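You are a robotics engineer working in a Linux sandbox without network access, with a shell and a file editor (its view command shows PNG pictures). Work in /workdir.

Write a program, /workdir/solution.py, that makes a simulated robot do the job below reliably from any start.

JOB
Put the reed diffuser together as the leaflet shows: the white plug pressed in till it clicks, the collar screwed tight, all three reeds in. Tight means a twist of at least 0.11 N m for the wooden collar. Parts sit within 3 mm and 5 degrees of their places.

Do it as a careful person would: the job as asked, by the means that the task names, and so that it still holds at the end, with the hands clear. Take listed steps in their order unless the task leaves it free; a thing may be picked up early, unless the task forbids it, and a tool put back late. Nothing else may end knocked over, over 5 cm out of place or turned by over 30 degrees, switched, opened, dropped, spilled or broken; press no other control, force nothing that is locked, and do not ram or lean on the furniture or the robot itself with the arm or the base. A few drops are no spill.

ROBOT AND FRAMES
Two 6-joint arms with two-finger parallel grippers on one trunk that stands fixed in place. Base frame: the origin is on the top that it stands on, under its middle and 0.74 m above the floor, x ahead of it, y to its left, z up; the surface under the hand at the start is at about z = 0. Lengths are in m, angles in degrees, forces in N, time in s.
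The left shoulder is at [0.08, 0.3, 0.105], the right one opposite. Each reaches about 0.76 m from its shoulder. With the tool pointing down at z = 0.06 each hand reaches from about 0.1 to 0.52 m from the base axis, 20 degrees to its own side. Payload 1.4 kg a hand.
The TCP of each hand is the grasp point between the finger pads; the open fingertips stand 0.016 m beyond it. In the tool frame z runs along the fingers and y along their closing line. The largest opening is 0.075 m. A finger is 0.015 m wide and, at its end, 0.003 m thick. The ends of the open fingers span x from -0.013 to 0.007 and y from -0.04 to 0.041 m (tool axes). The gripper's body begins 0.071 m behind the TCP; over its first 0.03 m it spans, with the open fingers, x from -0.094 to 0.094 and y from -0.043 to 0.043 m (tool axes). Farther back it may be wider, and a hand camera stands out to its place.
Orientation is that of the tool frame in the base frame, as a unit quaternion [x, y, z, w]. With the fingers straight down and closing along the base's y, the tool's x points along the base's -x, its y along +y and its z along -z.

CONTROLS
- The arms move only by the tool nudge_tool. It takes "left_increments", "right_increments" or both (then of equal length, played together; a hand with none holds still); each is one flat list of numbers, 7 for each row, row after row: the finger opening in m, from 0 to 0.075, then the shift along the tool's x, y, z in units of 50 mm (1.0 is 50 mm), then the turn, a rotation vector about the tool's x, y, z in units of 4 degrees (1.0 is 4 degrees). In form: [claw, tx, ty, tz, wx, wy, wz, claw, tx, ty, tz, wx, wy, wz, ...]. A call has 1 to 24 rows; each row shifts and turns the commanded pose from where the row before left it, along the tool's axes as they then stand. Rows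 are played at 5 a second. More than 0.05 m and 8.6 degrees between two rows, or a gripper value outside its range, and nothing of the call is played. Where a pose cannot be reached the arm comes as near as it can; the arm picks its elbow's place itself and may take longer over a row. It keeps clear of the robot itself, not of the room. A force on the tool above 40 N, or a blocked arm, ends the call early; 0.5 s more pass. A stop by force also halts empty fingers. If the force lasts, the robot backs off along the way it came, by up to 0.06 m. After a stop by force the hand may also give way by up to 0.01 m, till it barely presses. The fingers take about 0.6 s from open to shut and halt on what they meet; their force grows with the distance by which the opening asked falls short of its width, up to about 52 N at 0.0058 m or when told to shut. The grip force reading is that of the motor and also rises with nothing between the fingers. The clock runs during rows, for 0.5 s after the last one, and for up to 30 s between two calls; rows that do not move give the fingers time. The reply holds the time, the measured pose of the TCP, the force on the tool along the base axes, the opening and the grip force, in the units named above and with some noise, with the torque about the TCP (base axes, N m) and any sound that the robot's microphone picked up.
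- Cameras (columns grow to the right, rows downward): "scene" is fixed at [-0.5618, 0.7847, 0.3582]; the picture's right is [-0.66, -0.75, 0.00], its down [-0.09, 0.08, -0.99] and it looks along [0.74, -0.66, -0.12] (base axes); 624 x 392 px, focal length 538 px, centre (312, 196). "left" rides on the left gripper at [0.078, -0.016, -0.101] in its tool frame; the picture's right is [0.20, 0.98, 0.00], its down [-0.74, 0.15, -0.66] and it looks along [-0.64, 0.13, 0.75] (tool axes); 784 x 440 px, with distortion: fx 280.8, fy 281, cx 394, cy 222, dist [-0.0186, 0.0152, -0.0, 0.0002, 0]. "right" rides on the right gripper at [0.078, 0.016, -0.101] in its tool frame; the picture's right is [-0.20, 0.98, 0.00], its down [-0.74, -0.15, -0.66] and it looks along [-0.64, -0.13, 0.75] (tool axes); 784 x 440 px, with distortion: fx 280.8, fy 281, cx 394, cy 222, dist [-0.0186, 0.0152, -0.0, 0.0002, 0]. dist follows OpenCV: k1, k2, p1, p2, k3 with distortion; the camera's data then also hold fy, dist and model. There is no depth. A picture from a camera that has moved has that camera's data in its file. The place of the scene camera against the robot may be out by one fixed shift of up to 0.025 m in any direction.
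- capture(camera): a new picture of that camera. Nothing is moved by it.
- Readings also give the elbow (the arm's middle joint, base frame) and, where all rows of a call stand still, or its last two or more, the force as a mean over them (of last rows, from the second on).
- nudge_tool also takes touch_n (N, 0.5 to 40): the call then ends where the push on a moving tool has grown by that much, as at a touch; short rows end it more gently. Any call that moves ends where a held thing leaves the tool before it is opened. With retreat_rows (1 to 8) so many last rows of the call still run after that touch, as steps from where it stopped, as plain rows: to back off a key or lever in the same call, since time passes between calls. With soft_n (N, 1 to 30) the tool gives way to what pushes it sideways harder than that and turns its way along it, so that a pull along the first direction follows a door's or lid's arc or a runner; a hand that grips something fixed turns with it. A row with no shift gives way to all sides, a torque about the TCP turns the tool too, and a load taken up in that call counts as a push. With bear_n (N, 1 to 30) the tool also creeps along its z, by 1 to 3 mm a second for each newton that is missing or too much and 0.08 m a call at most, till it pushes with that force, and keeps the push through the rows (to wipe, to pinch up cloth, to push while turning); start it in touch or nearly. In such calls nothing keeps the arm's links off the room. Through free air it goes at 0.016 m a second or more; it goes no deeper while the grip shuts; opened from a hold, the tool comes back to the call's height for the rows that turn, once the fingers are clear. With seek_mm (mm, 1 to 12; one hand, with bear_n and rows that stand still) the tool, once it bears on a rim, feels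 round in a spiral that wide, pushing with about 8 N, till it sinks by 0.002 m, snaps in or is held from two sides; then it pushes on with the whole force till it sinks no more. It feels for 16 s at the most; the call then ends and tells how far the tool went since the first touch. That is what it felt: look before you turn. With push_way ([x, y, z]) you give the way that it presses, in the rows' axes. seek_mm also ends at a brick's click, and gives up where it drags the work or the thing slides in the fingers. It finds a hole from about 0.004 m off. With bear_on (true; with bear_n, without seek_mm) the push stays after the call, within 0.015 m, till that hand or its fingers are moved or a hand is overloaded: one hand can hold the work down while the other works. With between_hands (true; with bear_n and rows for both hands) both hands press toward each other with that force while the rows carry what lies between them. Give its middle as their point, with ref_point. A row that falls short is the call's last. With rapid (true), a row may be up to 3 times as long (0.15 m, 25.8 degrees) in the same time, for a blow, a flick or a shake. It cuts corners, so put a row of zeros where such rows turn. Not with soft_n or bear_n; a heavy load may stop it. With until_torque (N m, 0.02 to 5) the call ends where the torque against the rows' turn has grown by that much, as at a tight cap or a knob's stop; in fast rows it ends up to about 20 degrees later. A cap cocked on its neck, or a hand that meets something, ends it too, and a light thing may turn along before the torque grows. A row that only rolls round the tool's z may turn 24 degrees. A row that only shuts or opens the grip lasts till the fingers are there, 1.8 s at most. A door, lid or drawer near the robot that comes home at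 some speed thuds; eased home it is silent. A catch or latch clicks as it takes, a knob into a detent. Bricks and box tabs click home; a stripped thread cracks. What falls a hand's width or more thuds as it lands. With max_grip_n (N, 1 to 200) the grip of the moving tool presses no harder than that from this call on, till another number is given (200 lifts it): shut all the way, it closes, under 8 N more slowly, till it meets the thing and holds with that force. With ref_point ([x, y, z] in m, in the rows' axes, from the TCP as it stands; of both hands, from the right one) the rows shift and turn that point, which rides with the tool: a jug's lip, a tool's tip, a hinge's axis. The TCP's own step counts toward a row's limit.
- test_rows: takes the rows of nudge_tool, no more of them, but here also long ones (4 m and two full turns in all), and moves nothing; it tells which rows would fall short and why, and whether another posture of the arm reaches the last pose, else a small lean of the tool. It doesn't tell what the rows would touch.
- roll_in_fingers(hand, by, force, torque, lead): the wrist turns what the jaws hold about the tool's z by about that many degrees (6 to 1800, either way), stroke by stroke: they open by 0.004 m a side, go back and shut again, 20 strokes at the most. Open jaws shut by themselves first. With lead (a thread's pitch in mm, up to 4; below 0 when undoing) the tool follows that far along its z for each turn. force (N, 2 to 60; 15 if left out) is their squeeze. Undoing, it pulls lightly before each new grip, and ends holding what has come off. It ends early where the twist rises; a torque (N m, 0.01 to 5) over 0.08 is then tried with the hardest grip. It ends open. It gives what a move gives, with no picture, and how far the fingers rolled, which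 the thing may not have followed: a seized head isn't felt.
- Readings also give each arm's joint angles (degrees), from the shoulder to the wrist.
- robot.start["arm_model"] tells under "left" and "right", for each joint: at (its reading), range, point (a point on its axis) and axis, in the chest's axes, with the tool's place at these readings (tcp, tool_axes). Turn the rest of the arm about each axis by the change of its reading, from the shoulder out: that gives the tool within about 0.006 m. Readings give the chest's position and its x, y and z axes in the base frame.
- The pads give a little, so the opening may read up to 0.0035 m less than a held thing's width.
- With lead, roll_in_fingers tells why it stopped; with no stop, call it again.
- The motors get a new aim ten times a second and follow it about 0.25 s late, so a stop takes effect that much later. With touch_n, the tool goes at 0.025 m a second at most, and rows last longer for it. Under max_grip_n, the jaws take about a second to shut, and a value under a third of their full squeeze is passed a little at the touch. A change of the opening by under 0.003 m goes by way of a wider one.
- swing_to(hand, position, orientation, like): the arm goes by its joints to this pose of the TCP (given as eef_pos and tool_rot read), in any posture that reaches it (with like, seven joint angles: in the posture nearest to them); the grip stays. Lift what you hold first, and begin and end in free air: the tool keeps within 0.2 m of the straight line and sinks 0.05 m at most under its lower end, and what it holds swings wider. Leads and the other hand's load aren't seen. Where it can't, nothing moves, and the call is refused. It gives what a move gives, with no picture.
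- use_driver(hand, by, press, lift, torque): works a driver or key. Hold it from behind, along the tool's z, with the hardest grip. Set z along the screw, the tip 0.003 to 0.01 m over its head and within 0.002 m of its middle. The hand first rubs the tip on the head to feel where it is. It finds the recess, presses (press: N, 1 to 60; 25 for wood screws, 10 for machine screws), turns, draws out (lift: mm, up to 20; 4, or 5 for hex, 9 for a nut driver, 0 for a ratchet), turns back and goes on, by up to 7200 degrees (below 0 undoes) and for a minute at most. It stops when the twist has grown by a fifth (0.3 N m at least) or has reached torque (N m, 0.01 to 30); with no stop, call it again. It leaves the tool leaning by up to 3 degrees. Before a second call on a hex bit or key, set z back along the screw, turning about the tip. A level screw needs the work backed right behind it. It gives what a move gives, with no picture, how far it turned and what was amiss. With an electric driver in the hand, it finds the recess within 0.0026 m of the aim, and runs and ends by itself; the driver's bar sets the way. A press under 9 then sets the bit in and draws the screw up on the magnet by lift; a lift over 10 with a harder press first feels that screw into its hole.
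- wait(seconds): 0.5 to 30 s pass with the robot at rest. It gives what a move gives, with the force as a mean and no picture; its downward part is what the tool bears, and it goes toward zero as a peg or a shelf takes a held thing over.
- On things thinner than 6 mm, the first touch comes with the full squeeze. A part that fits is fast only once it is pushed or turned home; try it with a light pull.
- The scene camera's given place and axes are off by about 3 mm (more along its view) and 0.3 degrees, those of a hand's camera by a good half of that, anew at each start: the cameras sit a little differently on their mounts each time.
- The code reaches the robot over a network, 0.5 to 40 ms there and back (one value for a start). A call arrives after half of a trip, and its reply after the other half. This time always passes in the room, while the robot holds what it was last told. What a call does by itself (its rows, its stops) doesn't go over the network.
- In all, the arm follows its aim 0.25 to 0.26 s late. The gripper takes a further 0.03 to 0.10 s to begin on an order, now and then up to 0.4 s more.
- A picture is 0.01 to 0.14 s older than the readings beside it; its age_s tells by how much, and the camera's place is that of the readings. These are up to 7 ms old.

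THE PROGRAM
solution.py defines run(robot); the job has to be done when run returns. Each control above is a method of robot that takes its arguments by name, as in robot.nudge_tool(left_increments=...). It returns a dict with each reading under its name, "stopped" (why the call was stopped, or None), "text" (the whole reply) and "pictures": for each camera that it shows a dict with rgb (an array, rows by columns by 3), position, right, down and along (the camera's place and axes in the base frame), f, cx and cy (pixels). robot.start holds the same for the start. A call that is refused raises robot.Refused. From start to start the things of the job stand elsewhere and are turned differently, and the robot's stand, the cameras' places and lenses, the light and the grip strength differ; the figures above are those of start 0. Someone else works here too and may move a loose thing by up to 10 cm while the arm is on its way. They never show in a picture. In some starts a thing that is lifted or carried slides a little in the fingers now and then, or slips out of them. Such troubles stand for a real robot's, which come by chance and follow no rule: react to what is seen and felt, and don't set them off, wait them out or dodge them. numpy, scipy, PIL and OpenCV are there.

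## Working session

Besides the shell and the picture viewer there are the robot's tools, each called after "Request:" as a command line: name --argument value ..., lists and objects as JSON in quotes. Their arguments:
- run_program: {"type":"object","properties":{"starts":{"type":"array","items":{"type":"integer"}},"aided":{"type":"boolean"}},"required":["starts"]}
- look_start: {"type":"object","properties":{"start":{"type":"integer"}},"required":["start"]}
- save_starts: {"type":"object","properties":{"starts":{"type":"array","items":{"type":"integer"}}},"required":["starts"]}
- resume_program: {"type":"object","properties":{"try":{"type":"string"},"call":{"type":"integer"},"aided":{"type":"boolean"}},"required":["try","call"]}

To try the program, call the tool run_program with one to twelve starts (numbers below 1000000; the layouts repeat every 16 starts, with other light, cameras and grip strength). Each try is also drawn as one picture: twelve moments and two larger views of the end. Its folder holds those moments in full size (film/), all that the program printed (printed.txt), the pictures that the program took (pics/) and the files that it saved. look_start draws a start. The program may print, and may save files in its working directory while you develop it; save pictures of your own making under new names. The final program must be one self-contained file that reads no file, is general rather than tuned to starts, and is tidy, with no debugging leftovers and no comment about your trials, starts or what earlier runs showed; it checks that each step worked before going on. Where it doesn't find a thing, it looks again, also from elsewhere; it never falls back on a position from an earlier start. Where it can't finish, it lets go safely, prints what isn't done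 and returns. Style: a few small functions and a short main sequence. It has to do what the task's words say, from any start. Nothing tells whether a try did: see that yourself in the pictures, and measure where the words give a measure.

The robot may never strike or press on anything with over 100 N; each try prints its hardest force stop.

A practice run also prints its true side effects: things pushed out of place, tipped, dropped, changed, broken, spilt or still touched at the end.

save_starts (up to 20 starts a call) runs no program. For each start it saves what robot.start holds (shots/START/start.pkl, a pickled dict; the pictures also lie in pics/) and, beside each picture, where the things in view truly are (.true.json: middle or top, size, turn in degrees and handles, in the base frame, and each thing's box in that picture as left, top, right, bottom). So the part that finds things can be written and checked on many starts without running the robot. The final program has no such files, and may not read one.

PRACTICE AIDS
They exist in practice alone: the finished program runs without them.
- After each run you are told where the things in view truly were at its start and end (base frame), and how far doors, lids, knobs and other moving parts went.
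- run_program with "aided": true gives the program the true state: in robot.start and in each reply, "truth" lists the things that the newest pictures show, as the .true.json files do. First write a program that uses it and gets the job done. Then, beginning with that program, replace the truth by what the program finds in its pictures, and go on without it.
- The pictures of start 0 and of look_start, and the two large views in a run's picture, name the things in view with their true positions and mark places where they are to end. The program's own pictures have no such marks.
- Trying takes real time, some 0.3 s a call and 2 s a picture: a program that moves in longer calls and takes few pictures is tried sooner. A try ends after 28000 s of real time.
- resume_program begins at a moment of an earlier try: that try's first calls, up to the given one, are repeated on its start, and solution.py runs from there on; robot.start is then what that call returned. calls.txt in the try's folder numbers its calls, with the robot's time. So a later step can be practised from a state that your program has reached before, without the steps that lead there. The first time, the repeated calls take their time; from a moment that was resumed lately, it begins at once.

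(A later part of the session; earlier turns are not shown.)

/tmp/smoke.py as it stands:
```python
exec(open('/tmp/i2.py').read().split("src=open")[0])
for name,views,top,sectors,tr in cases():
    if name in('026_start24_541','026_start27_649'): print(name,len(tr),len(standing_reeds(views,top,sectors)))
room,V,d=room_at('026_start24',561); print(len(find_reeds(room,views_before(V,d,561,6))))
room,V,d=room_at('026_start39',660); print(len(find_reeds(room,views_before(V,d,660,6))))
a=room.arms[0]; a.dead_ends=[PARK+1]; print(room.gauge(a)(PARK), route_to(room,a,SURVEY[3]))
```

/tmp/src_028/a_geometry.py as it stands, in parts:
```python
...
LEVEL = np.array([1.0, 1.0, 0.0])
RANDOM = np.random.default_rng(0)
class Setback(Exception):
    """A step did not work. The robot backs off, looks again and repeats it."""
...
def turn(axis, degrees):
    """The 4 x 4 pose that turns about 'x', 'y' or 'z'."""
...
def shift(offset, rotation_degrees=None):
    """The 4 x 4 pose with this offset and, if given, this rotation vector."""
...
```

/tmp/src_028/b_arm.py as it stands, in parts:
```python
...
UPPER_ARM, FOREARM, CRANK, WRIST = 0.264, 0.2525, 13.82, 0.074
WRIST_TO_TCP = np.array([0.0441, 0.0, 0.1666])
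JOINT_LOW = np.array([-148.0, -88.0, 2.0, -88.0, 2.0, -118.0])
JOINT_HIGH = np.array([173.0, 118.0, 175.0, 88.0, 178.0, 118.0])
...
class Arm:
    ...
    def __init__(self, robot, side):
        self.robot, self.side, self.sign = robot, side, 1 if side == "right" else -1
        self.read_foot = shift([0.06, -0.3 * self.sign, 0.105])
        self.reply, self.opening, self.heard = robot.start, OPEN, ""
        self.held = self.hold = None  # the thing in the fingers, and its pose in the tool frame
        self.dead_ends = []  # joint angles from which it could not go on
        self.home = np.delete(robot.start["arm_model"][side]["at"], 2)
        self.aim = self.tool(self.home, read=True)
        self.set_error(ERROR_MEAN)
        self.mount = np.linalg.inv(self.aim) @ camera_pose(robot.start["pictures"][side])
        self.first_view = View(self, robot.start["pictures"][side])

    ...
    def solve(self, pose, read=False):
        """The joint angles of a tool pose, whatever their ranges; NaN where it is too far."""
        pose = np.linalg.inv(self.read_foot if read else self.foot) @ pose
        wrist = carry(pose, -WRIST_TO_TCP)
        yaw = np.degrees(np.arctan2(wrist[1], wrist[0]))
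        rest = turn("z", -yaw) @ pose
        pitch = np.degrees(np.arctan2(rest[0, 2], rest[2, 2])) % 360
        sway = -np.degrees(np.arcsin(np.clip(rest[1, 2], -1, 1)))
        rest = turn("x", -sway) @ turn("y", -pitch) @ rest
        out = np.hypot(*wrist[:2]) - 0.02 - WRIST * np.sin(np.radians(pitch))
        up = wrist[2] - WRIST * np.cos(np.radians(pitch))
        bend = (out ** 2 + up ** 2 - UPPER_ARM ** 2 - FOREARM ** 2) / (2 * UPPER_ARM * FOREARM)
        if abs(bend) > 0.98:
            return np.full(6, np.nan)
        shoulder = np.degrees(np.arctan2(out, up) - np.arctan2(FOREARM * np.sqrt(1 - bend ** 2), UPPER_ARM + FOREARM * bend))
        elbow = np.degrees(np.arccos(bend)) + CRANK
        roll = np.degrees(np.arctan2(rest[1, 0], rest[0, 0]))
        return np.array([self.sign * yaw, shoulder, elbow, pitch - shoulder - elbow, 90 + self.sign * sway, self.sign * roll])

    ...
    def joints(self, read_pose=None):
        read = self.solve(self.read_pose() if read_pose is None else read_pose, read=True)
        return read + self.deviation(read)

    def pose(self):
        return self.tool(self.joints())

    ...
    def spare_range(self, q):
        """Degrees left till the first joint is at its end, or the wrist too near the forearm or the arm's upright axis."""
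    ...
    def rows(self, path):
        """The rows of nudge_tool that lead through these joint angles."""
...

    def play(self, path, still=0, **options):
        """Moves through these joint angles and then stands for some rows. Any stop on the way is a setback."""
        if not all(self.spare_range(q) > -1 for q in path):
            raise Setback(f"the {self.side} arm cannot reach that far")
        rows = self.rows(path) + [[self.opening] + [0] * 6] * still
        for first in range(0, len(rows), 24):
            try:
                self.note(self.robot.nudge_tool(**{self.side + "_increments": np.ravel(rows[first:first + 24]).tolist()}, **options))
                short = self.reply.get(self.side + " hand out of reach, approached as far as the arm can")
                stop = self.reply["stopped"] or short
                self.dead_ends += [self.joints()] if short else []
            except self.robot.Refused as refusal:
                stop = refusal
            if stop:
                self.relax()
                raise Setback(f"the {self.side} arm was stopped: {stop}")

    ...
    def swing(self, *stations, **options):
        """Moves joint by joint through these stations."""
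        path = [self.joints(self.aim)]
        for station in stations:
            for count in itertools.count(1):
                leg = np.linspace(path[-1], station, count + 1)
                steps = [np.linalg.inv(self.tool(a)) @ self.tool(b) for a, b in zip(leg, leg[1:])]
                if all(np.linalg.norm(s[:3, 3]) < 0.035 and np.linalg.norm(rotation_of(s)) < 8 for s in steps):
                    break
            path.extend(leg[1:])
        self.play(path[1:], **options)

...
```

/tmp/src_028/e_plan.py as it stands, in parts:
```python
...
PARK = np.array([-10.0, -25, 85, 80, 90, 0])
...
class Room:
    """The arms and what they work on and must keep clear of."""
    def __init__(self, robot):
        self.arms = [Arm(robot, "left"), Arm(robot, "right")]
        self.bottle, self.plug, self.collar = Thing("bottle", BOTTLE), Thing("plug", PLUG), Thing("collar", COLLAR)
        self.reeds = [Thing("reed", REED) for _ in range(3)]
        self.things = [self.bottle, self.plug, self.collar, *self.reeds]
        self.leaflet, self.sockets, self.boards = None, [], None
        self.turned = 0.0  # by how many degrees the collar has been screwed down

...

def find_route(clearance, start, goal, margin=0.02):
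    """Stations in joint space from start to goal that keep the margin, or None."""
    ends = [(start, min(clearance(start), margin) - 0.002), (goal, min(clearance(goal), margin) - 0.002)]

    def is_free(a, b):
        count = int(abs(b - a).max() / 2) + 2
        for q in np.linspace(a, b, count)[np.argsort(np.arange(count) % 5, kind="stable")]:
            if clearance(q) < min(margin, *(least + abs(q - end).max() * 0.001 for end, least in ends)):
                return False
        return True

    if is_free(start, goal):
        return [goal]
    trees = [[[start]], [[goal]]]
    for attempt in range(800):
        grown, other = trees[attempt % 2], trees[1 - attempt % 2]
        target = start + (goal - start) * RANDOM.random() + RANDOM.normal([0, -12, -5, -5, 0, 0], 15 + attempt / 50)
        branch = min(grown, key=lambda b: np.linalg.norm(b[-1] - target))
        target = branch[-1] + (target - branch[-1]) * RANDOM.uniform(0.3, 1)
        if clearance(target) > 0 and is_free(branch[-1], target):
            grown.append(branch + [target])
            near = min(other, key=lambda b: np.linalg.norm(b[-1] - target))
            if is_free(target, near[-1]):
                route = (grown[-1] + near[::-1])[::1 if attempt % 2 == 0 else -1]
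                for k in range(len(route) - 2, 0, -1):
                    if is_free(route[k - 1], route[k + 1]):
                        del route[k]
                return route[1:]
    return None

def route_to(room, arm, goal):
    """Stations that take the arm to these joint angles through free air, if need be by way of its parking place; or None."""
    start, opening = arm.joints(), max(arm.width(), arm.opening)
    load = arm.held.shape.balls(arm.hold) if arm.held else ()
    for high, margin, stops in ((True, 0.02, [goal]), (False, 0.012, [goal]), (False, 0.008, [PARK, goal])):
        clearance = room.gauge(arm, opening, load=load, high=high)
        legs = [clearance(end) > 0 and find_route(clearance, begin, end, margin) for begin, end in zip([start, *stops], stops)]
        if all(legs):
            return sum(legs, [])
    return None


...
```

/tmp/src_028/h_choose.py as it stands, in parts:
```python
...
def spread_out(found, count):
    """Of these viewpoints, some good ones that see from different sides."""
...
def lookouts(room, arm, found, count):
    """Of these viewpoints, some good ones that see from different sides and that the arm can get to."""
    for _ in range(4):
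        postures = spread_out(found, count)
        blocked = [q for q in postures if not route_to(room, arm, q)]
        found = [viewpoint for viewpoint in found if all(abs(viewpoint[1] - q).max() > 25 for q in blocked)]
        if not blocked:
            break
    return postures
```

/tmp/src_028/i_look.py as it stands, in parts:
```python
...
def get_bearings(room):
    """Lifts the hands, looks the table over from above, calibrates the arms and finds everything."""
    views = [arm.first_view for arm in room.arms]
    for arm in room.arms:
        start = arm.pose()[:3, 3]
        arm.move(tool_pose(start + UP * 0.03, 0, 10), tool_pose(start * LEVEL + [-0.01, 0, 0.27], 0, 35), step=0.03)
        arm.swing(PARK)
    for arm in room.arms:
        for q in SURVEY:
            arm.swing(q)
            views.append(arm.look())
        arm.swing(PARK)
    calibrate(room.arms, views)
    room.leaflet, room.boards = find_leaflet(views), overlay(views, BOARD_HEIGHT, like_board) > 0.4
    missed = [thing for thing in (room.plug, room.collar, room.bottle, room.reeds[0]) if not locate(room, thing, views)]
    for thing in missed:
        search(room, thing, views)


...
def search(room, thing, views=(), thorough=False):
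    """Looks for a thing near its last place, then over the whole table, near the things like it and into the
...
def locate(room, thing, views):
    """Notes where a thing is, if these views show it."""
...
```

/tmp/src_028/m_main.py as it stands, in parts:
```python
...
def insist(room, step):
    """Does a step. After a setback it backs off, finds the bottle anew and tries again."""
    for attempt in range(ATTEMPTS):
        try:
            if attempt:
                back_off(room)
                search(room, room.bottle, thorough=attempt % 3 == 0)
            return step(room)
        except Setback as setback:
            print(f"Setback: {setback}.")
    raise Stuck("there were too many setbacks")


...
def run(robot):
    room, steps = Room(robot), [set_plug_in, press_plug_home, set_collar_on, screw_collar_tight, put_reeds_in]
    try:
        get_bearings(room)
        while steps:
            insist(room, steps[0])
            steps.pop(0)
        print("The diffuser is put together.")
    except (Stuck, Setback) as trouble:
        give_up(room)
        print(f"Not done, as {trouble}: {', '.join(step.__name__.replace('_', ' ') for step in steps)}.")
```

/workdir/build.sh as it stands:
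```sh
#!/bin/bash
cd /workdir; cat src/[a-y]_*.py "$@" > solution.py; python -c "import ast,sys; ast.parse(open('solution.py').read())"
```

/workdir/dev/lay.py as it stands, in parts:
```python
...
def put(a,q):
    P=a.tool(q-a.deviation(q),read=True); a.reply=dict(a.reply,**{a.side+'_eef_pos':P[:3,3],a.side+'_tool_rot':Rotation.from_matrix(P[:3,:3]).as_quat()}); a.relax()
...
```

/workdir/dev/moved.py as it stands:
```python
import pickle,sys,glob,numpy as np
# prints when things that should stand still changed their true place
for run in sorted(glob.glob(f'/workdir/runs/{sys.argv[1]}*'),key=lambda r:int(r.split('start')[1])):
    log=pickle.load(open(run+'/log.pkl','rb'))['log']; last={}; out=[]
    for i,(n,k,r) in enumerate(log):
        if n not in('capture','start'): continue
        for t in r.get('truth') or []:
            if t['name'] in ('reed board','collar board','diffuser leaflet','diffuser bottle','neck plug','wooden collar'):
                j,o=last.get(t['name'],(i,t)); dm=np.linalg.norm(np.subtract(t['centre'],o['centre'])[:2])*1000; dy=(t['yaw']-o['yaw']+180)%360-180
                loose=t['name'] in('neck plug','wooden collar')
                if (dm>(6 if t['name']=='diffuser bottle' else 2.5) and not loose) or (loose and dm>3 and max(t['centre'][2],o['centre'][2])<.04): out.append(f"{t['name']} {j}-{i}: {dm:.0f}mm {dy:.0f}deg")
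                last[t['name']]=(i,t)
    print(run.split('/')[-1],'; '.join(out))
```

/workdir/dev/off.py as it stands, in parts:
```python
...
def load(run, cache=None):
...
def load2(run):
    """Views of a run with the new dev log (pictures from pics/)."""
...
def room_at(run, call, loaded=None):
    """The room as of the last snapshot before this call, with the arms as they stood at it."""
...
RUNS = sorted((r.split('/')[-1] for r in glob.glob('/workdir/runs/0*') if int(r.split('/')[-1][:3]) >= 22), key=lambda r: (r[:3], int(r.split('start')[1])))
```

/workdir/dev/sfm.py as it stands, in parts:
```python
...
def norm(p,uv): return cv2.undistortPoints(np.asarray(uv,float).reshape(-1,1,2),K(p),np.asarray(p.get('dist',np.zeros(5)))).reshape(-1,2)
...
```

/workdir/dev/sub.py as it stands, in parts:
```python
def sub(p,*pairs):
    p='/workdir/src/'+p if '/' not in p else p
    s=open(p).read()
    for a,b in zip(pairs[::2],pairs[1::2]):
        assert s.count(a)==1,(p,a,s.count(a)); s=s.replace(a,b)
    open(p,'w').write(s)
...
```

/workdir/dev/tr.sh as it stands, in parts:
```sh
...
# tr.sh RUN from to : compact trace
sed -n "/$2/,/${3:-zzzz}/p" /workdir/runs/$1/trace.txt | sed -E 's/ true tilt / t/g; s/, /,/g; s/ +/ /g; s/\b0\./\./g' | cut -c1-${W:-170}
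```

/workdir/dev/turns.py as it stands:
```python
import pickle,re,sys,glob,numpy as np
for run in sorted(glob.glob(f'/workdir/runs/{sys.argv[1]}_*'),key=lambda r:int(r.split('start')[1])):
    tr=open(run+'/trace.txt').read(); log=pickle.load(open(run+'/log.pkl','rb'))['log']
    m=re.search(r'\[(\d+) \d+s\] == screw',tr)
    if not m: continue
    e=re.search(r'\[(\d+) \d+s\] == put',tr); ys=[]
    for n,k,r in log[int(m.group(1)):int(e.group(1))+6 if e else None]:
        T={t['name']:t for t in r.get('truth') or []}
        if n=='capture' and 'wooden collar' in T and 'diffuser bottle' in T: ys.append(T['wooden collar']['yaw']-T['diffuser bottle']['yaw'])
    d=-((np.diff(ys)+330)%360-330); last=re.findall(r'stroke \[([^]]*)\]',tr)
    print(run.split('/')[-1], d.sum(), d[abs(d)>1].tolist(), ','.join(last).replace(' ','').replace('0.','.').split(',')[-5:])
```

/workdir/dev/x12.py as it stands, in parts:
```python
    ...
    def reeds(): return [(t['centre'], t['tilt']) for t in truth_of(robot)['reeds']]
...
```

```bash
cd /workdir && python - <<'E'
exec(open('dev/sub.py').read())
sub('b_arm.py','JOINT_LOW = np.array([-148.0, -88.0, 2.0,','JOINT_LOW = np.array([-148.0, -88.0, 21.0,',
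'''        bend = (out ** 2 + up ** 2 - UPPER_ARM ** 2 - FOREARM ** 2) / (2 * UPPER_ARM * FOREARM)
        if abs(bend) > 0.98:
''','''        bend = np.clip((out ** 2 + up ** 2 - UPPER_ARM ** 2 - FOREARM ** 2) / (2 * UPPER_ARM * FOREARM), -1, 1)
        if abs(bend) > 0.98 and not read:
''',
'''    def play(self, path, still=0, **options):
        """Moves through these joint angles and then stands for some rows. Any stop on the way is a setback."""
        if not all(self.spare_range(q) > -1 for q in path):
            raise Setback(f"the {self.side} arm cannot reach that far")
''','''    def check_reach(self, path):
        if not all(self.spare_range(q) > -1 for q in path):
            raise Setback(f"the {self.side} arm cannot reach that far")

    def play(self, path, still=0, **options):
        """Moves through these joint angles and then stands for some rows. Any stop on the way is a setback."""
        self.check_reach(path)
''',
'''        """Moves joint by joint through these stations."""
''','''        """Moves joint by joint through these stations."""
        self.check_reach(stations)
''')
sub('h_choose.py','''    for _ in range(4):
        postures = spread_out(found, count)
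        blocked = [q for q in postures if not route_to(room, arm, q)]
        found = [viewpoint for viewpoint in found if all(abs(viewpoint[1] - q).max() > 25 for q in blocked)]
        if not blocked:
            break
    return postures
''','''    for _ in range(4):
        reached, blocked = [], []
        for q in spread_out(found, count):
            (reached if route_to(room, arm, q) else blocked).append(q)
        if not blocked:
            break
        found = [viewpoint for viewpoint in found if all(abs(viewpoint[1] - q).max() > 25 for q in blocked)]
    return reached
''')
E
cat src/a_geometry.py | sed -n 1,60p; cat /tmp/c2.py | head -50; cat /tmp/c3.py
```

```text
"""Puts the reed diffuser together: the plug pressed in, the collar screwed tight, a reed in each sector of the plug.

The arms' readings are some degrees off, so the program first calibrates them from the hands' own pictures. It finds
each part by laying its outline onto the pictures. One hand carries the part while the other watches it and the bottle
from two sides. A step that does not work is repeated after a new look. The job itself is at the end of the file.
"""
import copy
import itertools

import cv2
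import numpy as np
from scipy.spatial.distance import cdist
from scipy.spatial.transform import Rotation

UP = np.array([0.0, 0.0, 1.0])
LEVEL = np.array([1.0, 1.0, 0.0])
RANDOM = np.random.default_rng(0)


class Setback(Exception):
    """A step did not work. The robot backs off, looks again and repeats it."""


# ---------------------------------------------------------------- geometry

def unit(v):
    return v / np.maximum(np.linalg.norm(v, axis=-1, keepdims=True), 1e-15)


def turn(axis, degrees):
    """The 4 x 4 pose that turns about 'x', 'y' or 'z'."""
    i, j = {"x": (1, 2), "y": (2, 0), "z": (0, 1)}[axis]
    pose = np.eye(4)
    pose[i, i] = pose[j, j] = np.cos(np.radians(degrees))
    pose[j, i] = np.sin(np.radians(degrees))
    pose[i, j] = -pose[j, i]
    return pose


def shift(offset, rotation_degrees=None):
    """The 4 x 4 pose with this offset and, if given, this rotation vector."""
    pose = np.eye(4)
    pose[:3, 3] = offset
    if rotation_degrees is not None:
        pose[:3, :3] = cv2.Rodrigues(np.radians(np.array(rotation_degrees, float)))[0]
    return pose


def carry(pose, points):
    return np.asarray(points) @ pose[:3, :3].T + pose[:3, 3]


def rotation_of(pose):
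    return Rotation.from_matrix(pose[:3, :3]).as_rotvec(degrees=True)


def angle_between(a, b):
    return np.degrees(np.arccos(np.clip(unit(a) @ unit(b), -1, 1)))


exec(open('/workdir/dev/lay.py').read())
res=[]
for s,room in layouts(sys.argv[1]):
    b=room.bottle.pose[:3,3]
    for th, offs in ((room.plug, np.array([UP*.044, UP*.008])), (room.collar, np.array([UP*.061, UP*.0195]))):
        memo={}
        def use(a,h):
            k=(a.side,h.tobytes())
            if k not in memo: memo[k]=stances(room,a,th.shape,h,b+offs).max()
            return memo[k]
        P=th.pose; m=th.middle()*LEVEL
        for ang in range(0,360,30):
            p=m+around(ang)*(.095 if ang%60 else .065); th.pose=None
            gap=min(distance_to_rods(p[None]+UP*.02,room.rods())[0],room.distance_to_leaflet(p[None])[0])-th.shape.radius
            if gap<.01: continue
            on=room.boards[int((p[0]+.1)/CELL),int((p[1]+.56)/CELL)]
            th.pose=shift(p+UP*(th.shape.height+.009*on))
            arm,tool=choose_pick(room,th,use); kind=0
            if not arm: arm,tool=choose_pick(room,th,lambda a,h:laying_merit(room,a,th.shape,h),-30); kind=1 if arm else 2
            res.append((s,th.name,p[0],p[1],gap,kind))
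        th.pose=P
        if th is room.plug: th.fitted=True; room.note_head(room.bottle.pose)
pickle.dump(res,open(f'/tmp/cov{sys.argv[1]}.pkl','wb'))
import pickle,numpy as np
R=sum((pickle.load(open(f'/tmp/cov{k}.pkl','rb')) for k in (0,1)),[])
print(len(R),'relay',sum(r[5]==1 for r in R),'none',sum(r[5]==2 for r in R))
print(' | '.join(f"{r[0]}{r[1][0]} {r[2]:.2f},{r[3]:.2f} g{r[4]*100:.0f}" for r in R if r[5]==2).replace('0.','.'))
```

```bash
cd /workdir && python - <<'E'
exec(open('dev/sub.py').read())
sub('b_arm.py','''        if not all(self.spare_range(q) > -1 for q in path):
''','''        least = min(self.spare_range(self.joints()), 0) - 1
        if not all(self.spare_range(q) > least for q in path):
''')
sub('i_look.py','''    """Lifts the hands, looks the table over from above, calibrates the arms and finds everything."""''','''    """Lifts the hands, looks the table over from above, calibrates the arms and notes what is seen."""''',
'''    missed = [thing for thing in (room.plug, room.collar, room.bottle, room.reeds[0]) if not locate(room, thing, views)]
    for thing in missed:
        search(room, thing, views)
''','''    room.first_views = views
    for thing in (room.plug, room.collar, room.bottle, room.reeds[0]):
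        locate(room, thing, views)


def find_all_parts(room):
    for thing in room.things:
        if thing.pose is None:
            search(room, thing, room.first_views)
''')
sub('e_plan.py','''        self.leaflet, self.sockets, self.boards = None, [], None
''','''        self.leaflet, self.sockets, self.boards, self.first_views = None, [], None, []
''')
sub('m_main.py','''    room, steps = Room(robot), [set_plug_in, press_plug_home,''','''    room, steps = Room(robot), [find_all_parts, set_plug_in, press_plug_home,''',
'''    """Does a step. After a setback it backs off, finds the bottle anew and tries again."""''','''    """Does a step. After a setback, or a fit that has no solution, it backs off, finds the bottle anew and tries again."""''',
'''        except Setback as setback:''','''        except (Setback, ValueError) as setback:''')
E
grep -n "\.pose\b" src/i_look.py | head -40; cat dev/lay.py | head -30
```

```text
19:        start = arm.pose()[:3, 3]
36:        if thing.pose is None:
70:    last = [other.middle() * LEVEL + UP * 0.04 for other in (thing, *alike) if other.pose is not None]
86:            reed.pose = pose
91:    thing.pose = thing.pose if pose is None else pose
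97:    head, riders = room.head(), [corners - room.collar.pose[:3, 3] for corners in fitted_reeds(room)]
110:    corners = [REED.corners(reed.pose) for reed in room.reeds if reed.fitted]
123:    pose, _ = best_fit(clear, head.shape, [head.pose], (0.008, 0.008, 0.0), 0.1)
129:            view.pose = shift(view.origin, -twist) @ shift(-view.origin) @ view.pose
139:    points, count = column(room.head().pose[:3, 3], (0.015, -0.02, 0.06), 0.02), 3 if any(arm.held for arm in room.arms) else 2
145:    pose = room.collar.pose
190:    poses = standing_reeds(views, room.collar.pose[:3, 3], sectors)
194:        reed.pose = pose if reed.fitted else reed.pose
exec(open('/workdir/dev/off.py').read())
def put(a,q):
    P=a.tool(q-a.deviation(q),read=True); a.reply=dict(a.reply,**{a.side+'_eef_pos':P[:3,3],a.side+'_tool_rot':Rotation.from_matrix(P[:3,:3]).as_quat()}); a.relax()
def layouts(k):
    for s,leaflet,boards,poses,sockets,errors,st in pickle.load(open(f'/tmp/lay{k}.pkl','rb')):
        class R: start=st
        room=Room(R); room.leaflet,room.boards,room.sockets=leaflet,boards,sockets
        for t,P in zip(room.things,poses): t.pose=P
        for a,e in zip(room.arms,errors): a.set_error(e); put(a,PARK)
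        yield s,room
```

```bash
cd /workdir && (OMP_NUM_THREADS=1 timeout 570 python /tmp/c2.py 0 & OMP_NUM_THREADS=1 timeout 570 python /tmp/c2.py 1; wait); python /tmp/c3.py; ls -la /tmp/cov*.pkl
```

```text
308 relay 8 none 1
4c .15,.30 g2
-rw-r--r-- 1 agent agent  9618 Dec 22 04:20 /tmp/cov0.pkl
-rw-r--r-- 1 agent agent 10938 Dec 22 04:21 /tmp/cov1.pkl
```

```bash
cd /workdir && ./build.sh dev/z_dev.py && OMP_NUM_THREADS=1 python /tmp/smoke.py && cp -r src /tmp/src_029
```

```text
026_start24_541 3 3
026_start27_649 3 3
0
2
0.003 [array([ 55.,  -6.,  74.,  80.,  97., -93.])]
```

Request:
run_program --starts '[63,71,74,75,77,78,79,80,81,86,88,92]' --aided true

```text
start 63: the program ran to its end; ended at 914 s after 518 calls; force stops 0; side effects: none; picture: runs/029_start63/film.png
truly, at the start (base frame, m): diffuser bottle middle [0.24, -0.319, 0.05], turned 65.0 degrees; diffuser reed middle [0.232, -0.109, 0.097], turned -90.0 degrees; diffuser reed middle [0.267, -0.159, 0.097], turned -90.0 degrees; diffuser reed middle [0.302, -0.209, 0.097], turned -90.0 degrees; neck plug middle [0.366, 0.045, 0.01], turned -162.0 degrees; collar board middle [0.251, 0.193, 0.005], turned -108.0 degrees; reed board middle [0.265, -0.158, 0.02], turned -90.0 degrees; diffuser leaflet middle [0.525, 0.014, 0.133], turned -86.0 degrees
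truly, at the end (base frame, m): diffuser bottle middle [0.242, -0.318, 0.05], turned 29.0 degrees; diffuser reed middle [0.245, -0.313, 0.095], turned -107.0 degrees; diffuser reed middle [0.242, -0.324, 0.095], turned -147.0 degrees; diffuser reed middle [0.236, -0.318, 0.095], turned -132.0 degrees; neck plug middle [0.242, -0.318, 0.098], turned 108.0 degrees; wooden collar middle [0.242, -0.318, 0.099], turned 22.0 degrees; collar board middle [0.251, 0.193, 0.005], turned -108.0 degrees; reed board middle [0.265, -0.157, 0.02], turned -90.0 degrees
The diffuser is put together.

start 71: the program ran to its end; ended at 914 s after 548 calls; force stops 0; side effects: none; picture: runs/029_start71/film.png
truly, at the start (base frame, m): diffuser bottle middle [0.316, -0.093, 0.05], turned 109.0 degrees; diffuser reed middle [0.226, -0.22, 0.097], turned -100.0 degrees; diffuser reed middle [0.267, -0.271, 0.097], turned -90.0 degrees; diffuser reed middle [0.303, -0.321, 0.097], turned -90.0 degrees; neck plug middle [0.154, -0.204, 0.01], turned 74.0 degrees; wooden collar middle [0.22, 0.052, 0.024], turned 157.0 degrees; reed board middle [0.265, -0.27, 0.02], turned -90.0 degrees; collar board middle [0.274, 0.094, 0.005], turned -78.0 degrees; diffuser leaflet middle [0.525, -0.029, 0.133], turned -96.0 degrees
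truly, at the end (base frame, m): diffuser bottle middle [0.317, -0.087, 0.05], turned 82.0 degrees; diffuser reed middle [0.322, -0.082, 0.095], turned -84.0 degrees; diffuser reed middle [0.311, -0.084, 0.095], turned -60.0 degrees; diffuser reed middle [0.318, -0.093, 0.095], turned -40.0 degrees; neck plug middle [0.317, -0.087, 0.098], turned 8.0 degrees; wooden collar middle [0.317, -0.087, 0.099], turned 85.0 degrees; reed board middle [0.265, -0.27, 0.02], turned -90.0 degrees; collar board middle [0.274, 0.094, 0.005], turned -78.0 degrees
The diffuser is put together.

start 74: the program ran to its end; ended at 865 s after 508 calls; force stops 0; side effects: none; picture: runs/029_start74/film.png
truly, at the start (base frame, m): diffuser bottle middle [0.264, -0.05, 0.05], turned -82.0 degrees; diffuser reed middle [0.232, -0.171, 0.097], turned -90.0 degrees; diffuser reed middle [0.267, -0.217, 0.097], turned -90.0 degrees; diffuser reed middle [0.302, -0.271, 0.097], turned -90.0 degrees; wooden collar middle [0.231, 0.196, 0.02], turned 41.0 degrees; reed board middle [0.265, -0.22, 0.02], turned -90.0 degrees; collar board middle [0.243, 0.106, 0.005], turned -81.0 degrees; diffuser leaflet middle [0.539, -0.035, 0.133], turned -95.0 degrees
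truly, at the end (base frame, m): diffuser bottle middle [0.268, -0.05, 0.05], turned -128.0 degrees; diffuser reed middle [0.261, -0.048, 0.095], turned -91.0 degrees; diffuser reed middle [0.264, -0.055, 0.095], turned -93.0 degrees; diffuser reed middle [0.272, -0.046, 0.095], turned -33.0 degrees; neck plug middle [0.268, -0.05, 0.098], turned -42.0 degrees; wooden collar middle [0.268, -0.05, 0.099], turned -132.0 degrees; reed board middle [0.265, -0.22, 0.02], turned -90.0 degrees; collar board middle [0.243, 0.106, 0.005], turned -81.0 degrees
The diffuser is put together.

start 75: the program ran to its end; ended at 940 s after 535 calls; force stops 0; side effects: none; picture: runs/029_start75/film.png
truly, at the start (base frame, m): diffuser bottle middle [0.294, 0.037, 0.05], turned 49.0 degrees; diffuser reed middle [0.169, -0.121, 0.097], turned -80.0 degrees; diffuser reed middle [0.212, -0.165, 0.097], turned -80.0 degrees; diffuser reed middle [0.255, -0.208, 0.097], turned -80.0 degrees; neck plug middle [0.235, 0.307, 0.01], turned 128.0 degrees; wooden collar middle [0.103, 0.116, 0.015], turned -158.0 degrees; collar board middle [0.215, 0.17, 0.005], turned -90.0 degrees; reed board middle [0.21, -0.164, 0.02], turned -80.0 degrees; diffuser leaflet middle [0.501, 0.017, 0.133], turned -90.0 degrees
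truly, at the end (base frame, m): diffuser bottle middle [0.298, 0.035, 0.05], turned 29.0 degrees; diffuser reed middle [0.3, 0.04, 0.095], turned -63.0 degrees; diffuser reed middle [0.292, 0.036, 0.095], turned -71.0 degrees; diffuser reed middle [0.302, 0.031, 0.095], turned -86.0 degrees; neck plug middle [0.298, 0.035, 0.098], turned 12.0 degrees; wooden collar middle [0.298, 0.035, 0.099], turned -147.0 degrees; collar board middle [0.215, 0.17, 0.005], turned -90.0 degrees; reed board middle [0.21, -0.164, 0.02], turned -80.0 degrees
Setback: the collar is not seen where it was.
The diffuser is put together.

start 77: the program ran to its end; ended at 1154 s after 624 calls; force stops 0; side effects: none; picture: runs/029_start77/film.png
truly, at the start (base frame, m): diffuser bottle middle [0.186, -0.191, 0.05], turned 147.0 degrees; diffuser reed middle [0.278, -0.225, 0.096], turned -84.0 degrees; diffuser reed middle [0.318, -0.272, 0.097], turned -88.0 degrees; diffuser reed middle [0.35, -0.32, 0.097], turned -95.0 degrees; neck plug middle [0.307, 0.043, 0.019], turned 93.0 degrees; reed board middle [0.317, -0.272, 0.02], turned -89.0 degrees; collar board middle [0.312, 0.043, 0.005], turned -86.0 degrees; diffuser leaflet middle [0.587, -0.041, 0.133], turned -93.0 degrees
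truly, at the end (base frame, m): diffuser bottle middle [0.193, -0.191, 0.05], turned 97.0 degrees; diffuser reed middle [0.193, -0.185, 0.095], turned -107.0 degrees; diffuser reed middle [0.188, -0.192, 0.095], turned -65.0 degrees; diffuser reed middle [0.198, -0.195, 0.095], turned -107.0 degrees; neck plug middle [0.193, -0.191, 0.098], turned 19.0 degrees; wooden collar middle [0.193, -0.191, 0.099], turned -168.0 degrees; reed board middle [0.319, -0.271, 0.02], turned -89.0 degrees; collar board middle [0.312, 0.043, 0.005], turned -86.0 degrees
Setback: the bottle is not seen where it was.
Setback: the bottle is not seen where it was.
The diffuser is put together.

start 78: the program ran to its end; ended at 849 s after 491 calls; force stops 0; side effects: none; picture: runs/029_start78/film.png
truly, at the start (base frame, m): diffuser bottle middle [0.129, 0.047, 0.05], turned 103.0 degrees; diffuser reed middle [0.232, -0.121, 0.097], turned -90.0 degrees; diffuser reed middle [0.267, -0.171, 0.097], turned -90.0 degrees; diffuser reed middle [0.303, -0.217, 0.097], turned -90.0 degrees; neck plug middle [0.154, -0.113, 0.01], turned -16.0 degrees; wooden collar middle [0.342, 0.24, 0.019], turned 170.0 degrees; reed board middle [0.265, -0.17, 0.02], turned -90.0 degrees; collar board middle [0.256, 0.156, 0.005], turned -90.0 degrees; diffuser leaflet middle [0.526, 0.013, 0.133], turned -87.0 degrees
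truly, at the end (base frame, m): diffuser bottle middle [0.129, 0.044, 0.05], turned 67.0 degrees; diffuser reed middle [0.124, 0.048, 0.095], turned -106.0 degrees; diffuser reed middle [0.131, 0.039, 0.095], turned -104.0 degrees; diffuser reed middle [0.133, 0.048, 0.095], turned -101.0 degrees; neck plug middle [0.129, 0.044, 0.098], turned -126.0 degrees; wooden collar middle [0.129, 0.044, 0.099], turned 30.0 degrees; reed board middle [0.266, -0.17, 0.02], turned -89.0 degrees; collar board middle [0.256, 0.156, 0.005], turned -90.0 degrees
The diffuser is put together.

start 79: the program ran to its end; ended at 1235 s after 693 calls; force stops 0; side effects: none; picture: runs/029_start79/film.png
truly, at the start (base frame, m): diffuser bottle middle [0.24, -0.319, 0.05], turned 65.0 degrees; diffuser reed middle [0.232, -0.109, 0.097], turned -90.0 degrees; diffuser reed middle [0.267, -0.159, 0.097], turned -90.0 degrees; diffuser reed middle [0.302, -0.209, 0.097], turned -90.0 degrees; neck plug middle [0.366, 0.045, 0.01], turned -162.0 degrees; wooden collar middle [0.242, 0.214, 0.024], turned 170.0 degrees; collar board middle [0.251, 0.193, 0.005], turned -108.0 degrees; reed board middle [0.265, -0.158, 0.02], turned -90.0 degrees; diffuser leaflet middle [0.525, 0.014, 0.133], turned -86.0 degrees
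truly, at the end (base frame, m): diffuser bottle middle [0.24, -0.318, 0.05], turned 30.0 degrees; diffuser reed middle [0.242, -0.311, 0.095], turned -172.0 degrees; diffuser reed middle [0.242, -0.324, 0.095], turned -147.0 degrees; diffuser reed middle [0.235, -0.316, 0.095], turned -135.0 degrees; neck plug middle [0.24, -0.318, 0.098], turned 103.0 degrees; wooden collar middle [0.24, -0.318, 0.099], turned 43.0 degrees; collar board middle [0.251, 0.193, 0.005], turned -108.0 degrees; reed board middle [0.265, -0.158, 0.02], turned -90.0 degrees
Setback: the collar is not seen where it was.
Setback: the right arm was stopped: stopped in row 10 (right hand): the held thing left the tool; the commanded pose is now the measured one.
The diffuser is put together.

start 80: the program ran to its end; ended at 844 s after 489 calls; force stops 0; side effects: none; picture: runs/029_start80/film.png
truly, at the start (base frame, m): diffuser bottle middle [0.249, -0.041, 0.05], turned -148.0 degrees; diffuser reed middle [0.268, -0.198, 0.097], turned -70.0 degrees; diffuser reed middle [0.318, -0.233, 0.097], turned -70.0 degrees; diffuser reed middle [0.369, -0.267, 0.097], turned -70.0 degrees; neck plug middle [0.427, -0.069, 0.01], turned 149.0 degrees; wooden collar middle [0.424, 0.019, 0.015], turned 163.0 degrees; reed board middle [0.316, -0.232, 0.02], turned -70.0 degrees; collar board middle [0.29, 0.129, 0.005], turned -106.0 degrees; diffuser leaflet middle [0.575, -0.035, 0.133], turned -90.0 degrees
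truly, at the end (base frame, m): diffuser bottle middle [0.251, -0.038, 0.05], turned -168.0 degrees; diffuser reed middle [0.252, -0.033, 0.095], turned -34.0 degrees; diffuser reed middle [0.244, -0.037, 0.095], turned -20.0 degrees; diffuser reed middle [0.255, -0.042, 0.095], turned -18.0 degrees; neck plug middle [0.251, -0.038, 0.098], turned 138.0 degrees; wooden collar middle [0.251, -0.038, 0.099], turned 61.0 degrees; reed board middle [0.317, -0.232, 0.02], turned -70.0 degrees; collar board middle [0.29, 0.129, 0.005], turned -106.0 degrees
The diffuser is put together.

start 81: the program ran to its end; ended at 834 s after 484 calls; force stops 0; side effects: none; picture: runs/029_start81/film.png
truly, at the start (base frame, m): diffuser bottle middle [0.268, 0.018, 0.05], turned -146.0 degrees; diffuser reed middle [0.203, -0.099, 0.097], turned -73.0 degrees; diffuser reed middle [0.251, -0.136, 0.097], turned -73.0 degrees; diffuser reed middle [0.299, -0.174, 0.097], turned -73.0 degrees; neck plug middle [0.372, 0.279, 0.01], turned -115.0 degrees; wooden collar middle [0.349, 0.102, 0.02], turned -75.0 degrees; collar board middle [0.265, 0.17, 0.005], turned -90.0 degrees; reed board middle [0.249, -0.136, 0.02], turned -73.0 degrees; diffuser leaflet middle [0.554, -0.021, 0.133], turned -86.0 degrees
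truly, at the end (base frame, m): diffuser bottle middle [0.271, 0.02, 0.05], turned 175.0 degrees; diffuser reed middle [0.266, 0.021, 0.095], turned -67.0 degrees; diffuser reed middle [0.272, 0.015, 0.095], turned -58.0 degrees; diffuser reed middle [0.274, 0.026, 0.095], turned -22.0 degrees; neck plug middle [0.271, 0.02, 0.098], turned 110.0 degrees; wooden collar middle [0.271, 0.02, 0.099], turned -174.0 degrees; collar board middle [0.265, 0.17, 0.005], turned -90.0 degrees; reed board middle [0.249, -0.136, 0.02], turned -73.0 degrees
The diffuser is put together.

start 86: the program ran to its end; ended at 881 s after 517 calls; force stops 0; side effects: none; picture: runs/029_start86/film.png
truly, at the start (base frame, m): diffuser bottle middle [0.389, 0.092, 0.05], turned 82.0 degrees; diffuser reed middle [0.253, -0.061, 0.097], turned -76.0 degrees; diffuser reed middle [0.3, -0.101, 0.097], turned -76.0 degrees; diffuser reed middle [0.346, -0.141, 0.097], turned -76.0 degrees; neck plug middle [0.404, 0.17, 0.01], turned -158.0 degrees; wooden collar middle [0.378, 0.275, 0.02], turned 32.0 degrees; collar board middle [0.287, 0.255, 0.005], turned -100.0 degrees; diffuser leaflet middle [0.579, 0.128, 0.133], turned -80.0 degrees; reed board middle [0.297, -0.1, 0.02], turned -76.0 degrees
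truly, at the end (base frame, m): diffuser bottle middle [0.389, 0.094, 0.05], turned 52.0 degrees; diffuser reed middle [0.383, 0.097, 0.095], turned -53.0 degrees; diffuser reed middle [0.388, 0.087, 0.095], turned -64.0 degrees; diffuser reed middle [0.391, 0.101, 0.095], turned -34.0 degrees; neck plug middle [0.389, 0.094, 0.098], turned -132.0 degrees; wooden collar middle [0.389, 0.094, 0.099], turned 1.0 degrees; collar board middle [0.287, 0.256, 0.005], turned -100.0 degrees; reed board middle [0.298, -0.1, 0.02], turned -76.0 degrees; diffuser leaflet middle [0.579, 0.128, 0.133], turned -80.0 degrees
The diffuser is put together.

start 88: the program ran to its end; ended at 945 s after 524 calls; force stops 0; side effects: none; picture: runs/029_start88/film.png
truly, at the start (base frame, m): diffuser bottle middle [0.088, -0.058, 0.05], turned 168.0 degrees; diffuser reed middle [0.217, -0.221, 0.097], turned -90.0 degrees; diffuser reed middle [0.252, -0.271, 0.097], turned -90.0 degrees; neck plug middle [0.038, 0.109, 0.01], turned 60.0 degrees; wooden collar middle [0.339, 0.025, 0.015], turned 64.0 degrees; reed board middle [0.215, -0.22, 0.02], turned -90.0 degrees; diffuser leaflet middle [0.504, -0.076, 0.133], turned -87.0 degrees; collar board middle [0.217, 0.148, 0.005], turned -91.0 degrees
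truly, at the end (base frame, m): diffuser bottle middle [0.086, -0.062, 0.05], turned 126.0 degrees; diffuser reed middle [0.08, -0.061, 0.095], turned -123.0 degrees; diffuser reed middle [0.088, -0.067, 0.095], turned -105.0 degrees; diffuser reed middle [0.092, -0.058, 0.095], turned 3.0 degrees; neck plug middle [0.086, -0.062, 0.098], turned -2.0 degrees; wooden collar middle [0.086, -0.062, 0.099], turned 45.0 degrees; reed board middle [0.215, -0.22, 0.02], turned -90.0 degrees; collar board middle [0.217, 0.148, 0.005], turned -91.0 degrees; diffuser leaflet middle [0.504, -0.076, 0.133], turned -87.0 degrees
Setback: the right arm was stopped: row 21 (row 21: the arm would meet the other arm; short by 0.02 m and 5.0 degrees).
The diffuser is put together.

start 92: the program ran to its end; ended at 985 s after 517 calls; force stops 0; side effects: none; picture: runs/029_start92/film.png
truly, at the start (base frame, m): diffuser bottle middle [0.131, 0.152, 0.05], turned 165.0 degrees; diffuser reed middle [0.235, -0.064, 0.097], turned -91.0 degrees; diffuser reed middle [0.269, -0.114, 0.097], turned -91.0 degrees; diffuser reed middle [0.303, -0.165, 0.097], turned -91.0 degrees; neck plug middle [0.14, 0.003, 0.01], turned -38.0 degrees; wooden collar middle [0.389, 0.116, 0.015], turned 90.0 degrees; collar board middle [0.281, 0.249, 0.005], turned -70.0 degrees; reed board middle [0.267, -0.113, 0.02], turned -91.0 degrees; diffuser leaflet middle [0.561, 0.084, 0.133], turned -90.0 degrees
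truly, at the end (base frame, m): diffuser bottle middle [0.129, 0.16, 0.05], turned 115.0 degrees; diffuser reed middle [0.128, 0.166, 0.095], turned 14.0 degrees; diffuser reed middle [0.124, 0.156, 0.095], turned -30.0 degrees; diffuser reed middle [0.135, 0.16, 0.095], turned -39.0 degrees; neck plug middle [0.129, 0.16, 0.098], turned -81.0 degrees; wooden collar middle [0.129, 0.16, 0.099], turned 25.0 degrees; collar board middle [0.281, 0.249, 0.005], turned -70.0 degrees; reed board middle [0.267, -0.113, 0.02], turned -91.0 degrees; diffuser leaflet middle [0.561, 0.084, 0.133], turned -90.0 degrees
The diffuser is put together.
```

```bash
cd /workdir; python dev/turns.py 029; python dev/moved.py 029_ | cut -c1-200; for s in 77 79 88; do echo "--- $s"; grep -B4 -A2 SETBACK runs/029_start$s/trace.txt | sed -E 's/ true tilt / t/g; s/, /,/g; s/ +/ /g; s/\b0\./\./g' | cut -c1-200; done
```

```text
029_start63 720.0 [89.0, 89.0, 89.0, 90.0, 89.0, 89.0, 90.0, 87.0, 8.0] ['.09', '.11', '.19', '.25', '.21']
029_start71 720.0 [97.0, 97.0, 97.0, 97.0, 105.0, 105.0, 103.0, 19.0] ['-.01', '.02', '.18', '.25', '.19']
029_start74 721.0 [104.0, 104.0, 103.0, 104.0, 104.0, 104.0, 98.0] ['.13', '.25', '.26', '.22', '.28']
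029_start75 720.0 [113.0, 112.0, 112.0, 112.0, 111.0, 112.0, 48.0] ['.02', '.07', '.14', '.29', '.24']
029_start77 720.0 [104.0, 104.0, 105.0, 104.0, 103.0, 105.0, 94.0] ['.12', '.17', '.25', '.24', '.25']
029_start78 720.0 [119.0, 119.0, 120.0, 119.0, 118.0, 117.0, 8.0] ['.06', '.11', '.29', '.2', '.25']
029_start79 720.0 [89.0, 90.0, 89.0, 89.0, 89.0, 90.0, 90.0, 88.0, 6.0] ['.09', '.13', '.27', '.44', '.23']
029_start80 720.0 [127.0, 127.0, 126.0, 126.0, 127.0, 87.0] ['.06', '.09', '.14', '.2', '.18']
029_start81 720.0 [119.0, 119.0, 119.0, 120.0, 119.0, 118.0, 6.0] ['.07', '.12', '.29', '.28', '.28']
029_start86 719.0 [111.0, 112.0, 111.0, 112.0, 111.0, 112.0, 50.0] ['.02', '.11', '.24', '.21', '.22']
029_start88 720.0 [142.0, 142.0, 139.0, 141.0, 142.0, 14.0] ['.1', '.1', '.22', '.23', '.25']
029_start92 721.0 [104.0, 104.0, 104.0, 104.0, 104.0, 103.0, 97.0] ['.04', '.14', '.24', '.2', '.23']
029_start63 
029_start71 
029_start74 
029_start75 wooden collar 101-104: 92mm 1deg
029_start77 diffuser bottle 300-314: 6mm -40deg
029_start78 
029_start79 wooden collar 111-114: 60mm 6deg; wooden collar 170-182: 32mm -15deg
029_start80 
029_start81 
029_start86 
029_start88 
029_start92 
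--- 77
[339 573s] grip .004 [-35.5,.0,-23.7]
[341 579s] stance 270.0 2 lookouts
[350 604s] aligned 2 of 3 [25,27] [193.3,-190.7,113.0]
[350 604s] hold [.93,.93,.95,.0,1.0] tip-head [8.9,37.1,18.8] tilt .6 H [-37.2,-1.0,-25.1] part err [-.6,.3,1.3] t1 head err [.3,.3,-.3] t0
[358 617s] SETBACK the bottle is not seen where it was [.96,.96,.0]
[376 652s] locate bottle 4 True [.43,.43,.83] [([193.3,-191.2,100.0],0,'err [.3,-.2,.0] t0')]
[386 669s] aligned 3 of 3 [16,16,16] [193.1,-190.9,113.0]
[386 669s] ribs 20.0 19.0
[386 669s] free [.69,.87,.84,.82] 3 []
[386 669s] == put_in_reed call 386
[387 676s] stance 270.0 2 lookouts
[392 693s] SETBACK the bottle is not seen where it was [.97,.94,.0]
[409 732s] locate bottle 4 True [.89] [([193.1,-191.0,100.0],0,'err [.1,.0,.0] t0')]
[419 753s] aligned 3 of 3 [16,16,16] [193.6,-191.4,113.0]
--- 79
[107 185s] == press_plug_home call 107
[107 185s] == set_collar_on call 107
[107 185s] pick collar right 30
[111 193s] sight [.92] moved [1.6,-.3,.0] err [1.0,-.7,-.4] t0
[114 197s] SETBACK the collar is not seen where it was [.18]
[139 246s] locate bottle 6 True [.34,.64] [([239.7,-319.6,100.0],0,'err [-.3,-.6,.0] t0')]
[159 287s] locate collar 6 True [.81] [([268.4,159.7,23.5],1,'err [.4,-.3,-.5] t0')]
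--
[170 305s] sight [.87] moved [-1.2,.5,.0] err [-1.0,.6,-.5] t0
[171 307s] grip .0418 [-2.7,.0,-2.3]
[173 313s] HEARD thud
[173 313s] STOPPED stopped in row 10 (right hand): the held thing left the tool; the commanded pose is now the measured one
[173 313s] SETBACK the right arm was stopped: stopped in row 10 (right hand): the held thing left the tool; the commanded pose is now the measured one []
[202 373s] locate bottle 6 True [.52] [([239.9,-319.8,100.0],0,'err [-.1,-.8,.0] t0')]
[278 484s] locate collar 24 True [.87] [([259.2,128.3,23.3],0,'err [.2,-.7,-.7] t0')]
--- 88
[67 111s] sight [.67] moved [-1.7,.3,.0] err [1.9,-4.8,.6] t0
[70 114s] sight [.64] moved [-.2,-.6,-.0] err [1.7,-5.3,.6] t0
[71 116s] grip .0282 [-2.5,.0,9.2]
[73 122s] stance 270.0 2 lookouts
[77 140s] SETBACK the right arm was stopped: row 21 (row 21: the arm would meet the other arm; short by .02 m and 5.0 degrees) []
[95 178s] locate bottle 4 True [.53] [([89.8,-57.1,100.0],0,'err [1.8,.9,.0] t0')]
[96 183s] stance 270.0 2 lookouts
```

```bash
cd /workdir && cat > /tmp/q1.py <<'E'
exec(open('/workdir/dev/off.py').read())
run='029_start77'; L=load2(run); log=L[2]['log']
for i in list(range(341,359))+list(range(387,393))+list(range(420,432)):
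    n,k,r=log[i]
    if n=='nudge_tool': s='left' if 'left_increments' in k else 'right'; print(i,r['t'],s,len(k[s+'_increments'])//7,np.delete(r[s+'_joint angles'],2).round())
    elif n=='capture': print(i,'   capture',k['camera'])
E
OMP_NUM_THREADS=1 python /tmp/q1.py
```

```text
341 579.2 left 13 [ 66.  16.  66.  52.  72. -14.]
342 587.1 right 10 [-24. -26. 107.  76.  52. -72.]
344    capture right
345 596.4 right 24 [ 35. -22.  56.  45. 106. -11.]
346 601.7 right 24 [132. -37. 120.  85. 114.  52.]
348    capture right
350    capture left
351 606.0 left 6 [ 69.  21.  61.  51.  74. -12.]
352 607.9 left 7 [ 69.  21.  62.  50.  73. -12.]
353 609.9 left 7 [ 69.  21.  61.  50.  74. -12.]
354 610.6 right 1 [131. -37. 119.  84. 114.  50.]
356    capture right
358    capture left
387 676.0 left 21 [ 66.  15.  69.  50.  72. -13.]
388 684.8 right 9 [-18. -20. 110.  80.  56. -56.]
390    capture right
392    capture left
420 759.8 left 20 [ 66.  15.  68.  50.  72. -13.]
421 777.2 right 4 [-18. -35. 108.  85.  81. -26.]
423    capture right
424 780.7 right 9 [-12.  -8.  88.  83.  54. -86.]
426    capture right
428    capture left
429 784.8 left 6 [ 69.  22.  60.  51.  73. -12.]
430 786.6 left 6 [ 69.  21.  61.  51.  74. -12.]
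431 788.1 left 5 [ 69.  21.  60.  51.  74. -12.]
```

```bash
cd /workdir && cat > /tmp/q2.py <<'E'
exec(open('/workdir/dev/lay.py').read())
run='029_start77'; L=load2(run)
room,V,d=room_at(run,344,L); a=room.arms[1]; A=a.joints()
room.arms[0].held=room.reeds[0]; room.arms[0].hold=shift([-.0372,-.001,-.0251])@turn('y',-140)
up=room.arms[0].pose()[2,:3]; room.arms[0].hold=shift([-.0372,-.001,-.0251])@turn('y',np.degrees(np.arctan2(up[0],up[2])))
a.reply=d['log'][347][2]; B=a.joints()
for trial in range(3):
    if hasattr(a,'stations'): a.stations=[]
    out=[]
    for s,g in ((PARK,B),(A,B),(B,A),(A,B),(B,A),(B,PARK)):
        put(a,s); t0=time.time(); r=route_to(room,a,g); out.append((r and len(r),round(time.time()-t0,1)))
    print(out,flush=True)
E
OMP_NUM_THREADS=1 python /tmp/q2.py
cp src/e_plan.py /tmp/e_plan_029.py; python - <<'E'
exec(open('dev/sub.py').read())
sub('e_plan.py','''def find_route(clearance, start, goal, margin=0.02):
    """Stations in joint space from start to goal that keep the margin, or None."""''','''def find_route(clearance, start, goal, margin, hints):
    """Stations in joint space from start to goal that keep the margin, or None. Hints are stations worth trying."""''',
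'''        target = start + (goal - start) * RANDOM.random() + RANDOM.normal([0, -12, -5, -5, 0, 0], 15 + attempt / 50)
        branch = min(grown, key=lambda b: np.linalg.norm(b[-1] - target))
        target = branch[-1] + (target - branch[-1]) * RANDOM.uniform(0.3, 1)
''','''        target = start + (goal - start) * RANDOM.random() + RANDOM.normal([0, -12, -5, -5, 0, 0], 15 + attempt / 50)
        branch = min(grown, key=lambda b: np.linalg.norm(b[-1] - target))
        target = branch[-1] + (target - branch[-1]) * RANDOM.uniform(0.3, 1)
        if hints and attempt % 5 == 4:
            target = hints[RANDOM.integers(len(hints))]
''',
'''find_route(clearance, begin, end, margin) for begin''','''find_route(clearance, begin, end, margin, arm.stations[-20:]) for begin''',
'''            return sum(legs, [])
''','''            arm.stations += sum(legs, [])[:-1]
            return sum(legs, [])
''')
sub('b_arm.py','''        self.dead_ends = []  # joint angles from which it could not go on
''','''        self.stations, self.dead_ends = [], []  # joint angles by which it found a way, and from which it could not go on
''')
E
OMP_NUM_THREADS=1 python /tmp/q2.py
```

```text
[(4, 1.0), (None, 4.1), (6, 3.7), (None, 3.9), (None, 3.7), (None, 3.9)]
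[(5, 4.0), (4, 3.5), (4, 3.6), (None, 3.9), (5, 3.4), (4, 2.5)]
[(3, 1.2), (None, 4.2), (None, 4.1), (None, 4.0), (5, 3.8), (6, 3.0)]
[(4, 1.2), (4, 0.3), (4, 0.2), (4, 0.6), (4, 0.7), (4, 0.6)]
[(4, 2.7), (4, 0.3), (4, 0.5), (4, 0.5), (4, 0.4), (3, 0.2)]
[(4, 1.3), (4, 0.4), (4, 0.5), (4, 0.3), (4, 0.3), (4, 0.2)]
```

```bash
cd /workdir && cat > /tmp/q3.py <<'E'
exec(open('/workdir/dev/off.py').read())
T=[];R=[];S=[]
for run in RUNS:
    if run[:3]<'027': continue
    log=pickle.load(open(f'/workdir/runs/{run}/log.pkl','rb'))['log']
    for n,k,r in log[::-1]:
        tr=r.get('truth') or []; rs=[t for t in tr if t['name']=='diffuser reed']; by={t['name']:t for t in tr}
        if n=='capture' and len(rs)==3 and 'neck plug' in by: break
    b=np.array(by['neck plug']['centre']); off=[(np.array(t['centre'])-b)*LEVEL for t in rs]
    if max(np.linalg.norm(o) for o in off)>.02: continue
    ang=[(np.degrees(np.arctan2(o[1],o[0]))-by['neck plug']['yaw'])%360 for o in off]
    T+=[t['tilt'] for t in rs]; R+=[np.linalg.norm(o)*1000 for o in off]; S.append(sorted(int(a//120) for a in ang))
    if S[-1]!=[0,1,2]: print(run,np.round(ang))
print(len(S),np.bincount(np.round(T).astype(int)),np.percentile(R,[0,10,50,90,100])); print(rs[0],by['wooden collar'])
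E
OMP_NUM_THREADS=1 python /tmp/q3.py
```

```text
34 [53 10 30  9] [4.     5.099  6.2037 7.2111 7.6158]
{'name': 'diffuser reed', 'centre': [0.128, 0.166, 0.095], 'size': [0.005, 0.005, 0.175], 'yaw': 14.0, 'tilt': 0, 'foot_top_z': [0.007, 0.182]} {'name': 'wooden collar', 'centre': [0.129, 0.16, 0.099], 'size': [0.043, 0.043, 0.029], 'yaw': 25.0, 'tilt': 0, 'foot_top_z': [0.084, 0.113]}
```

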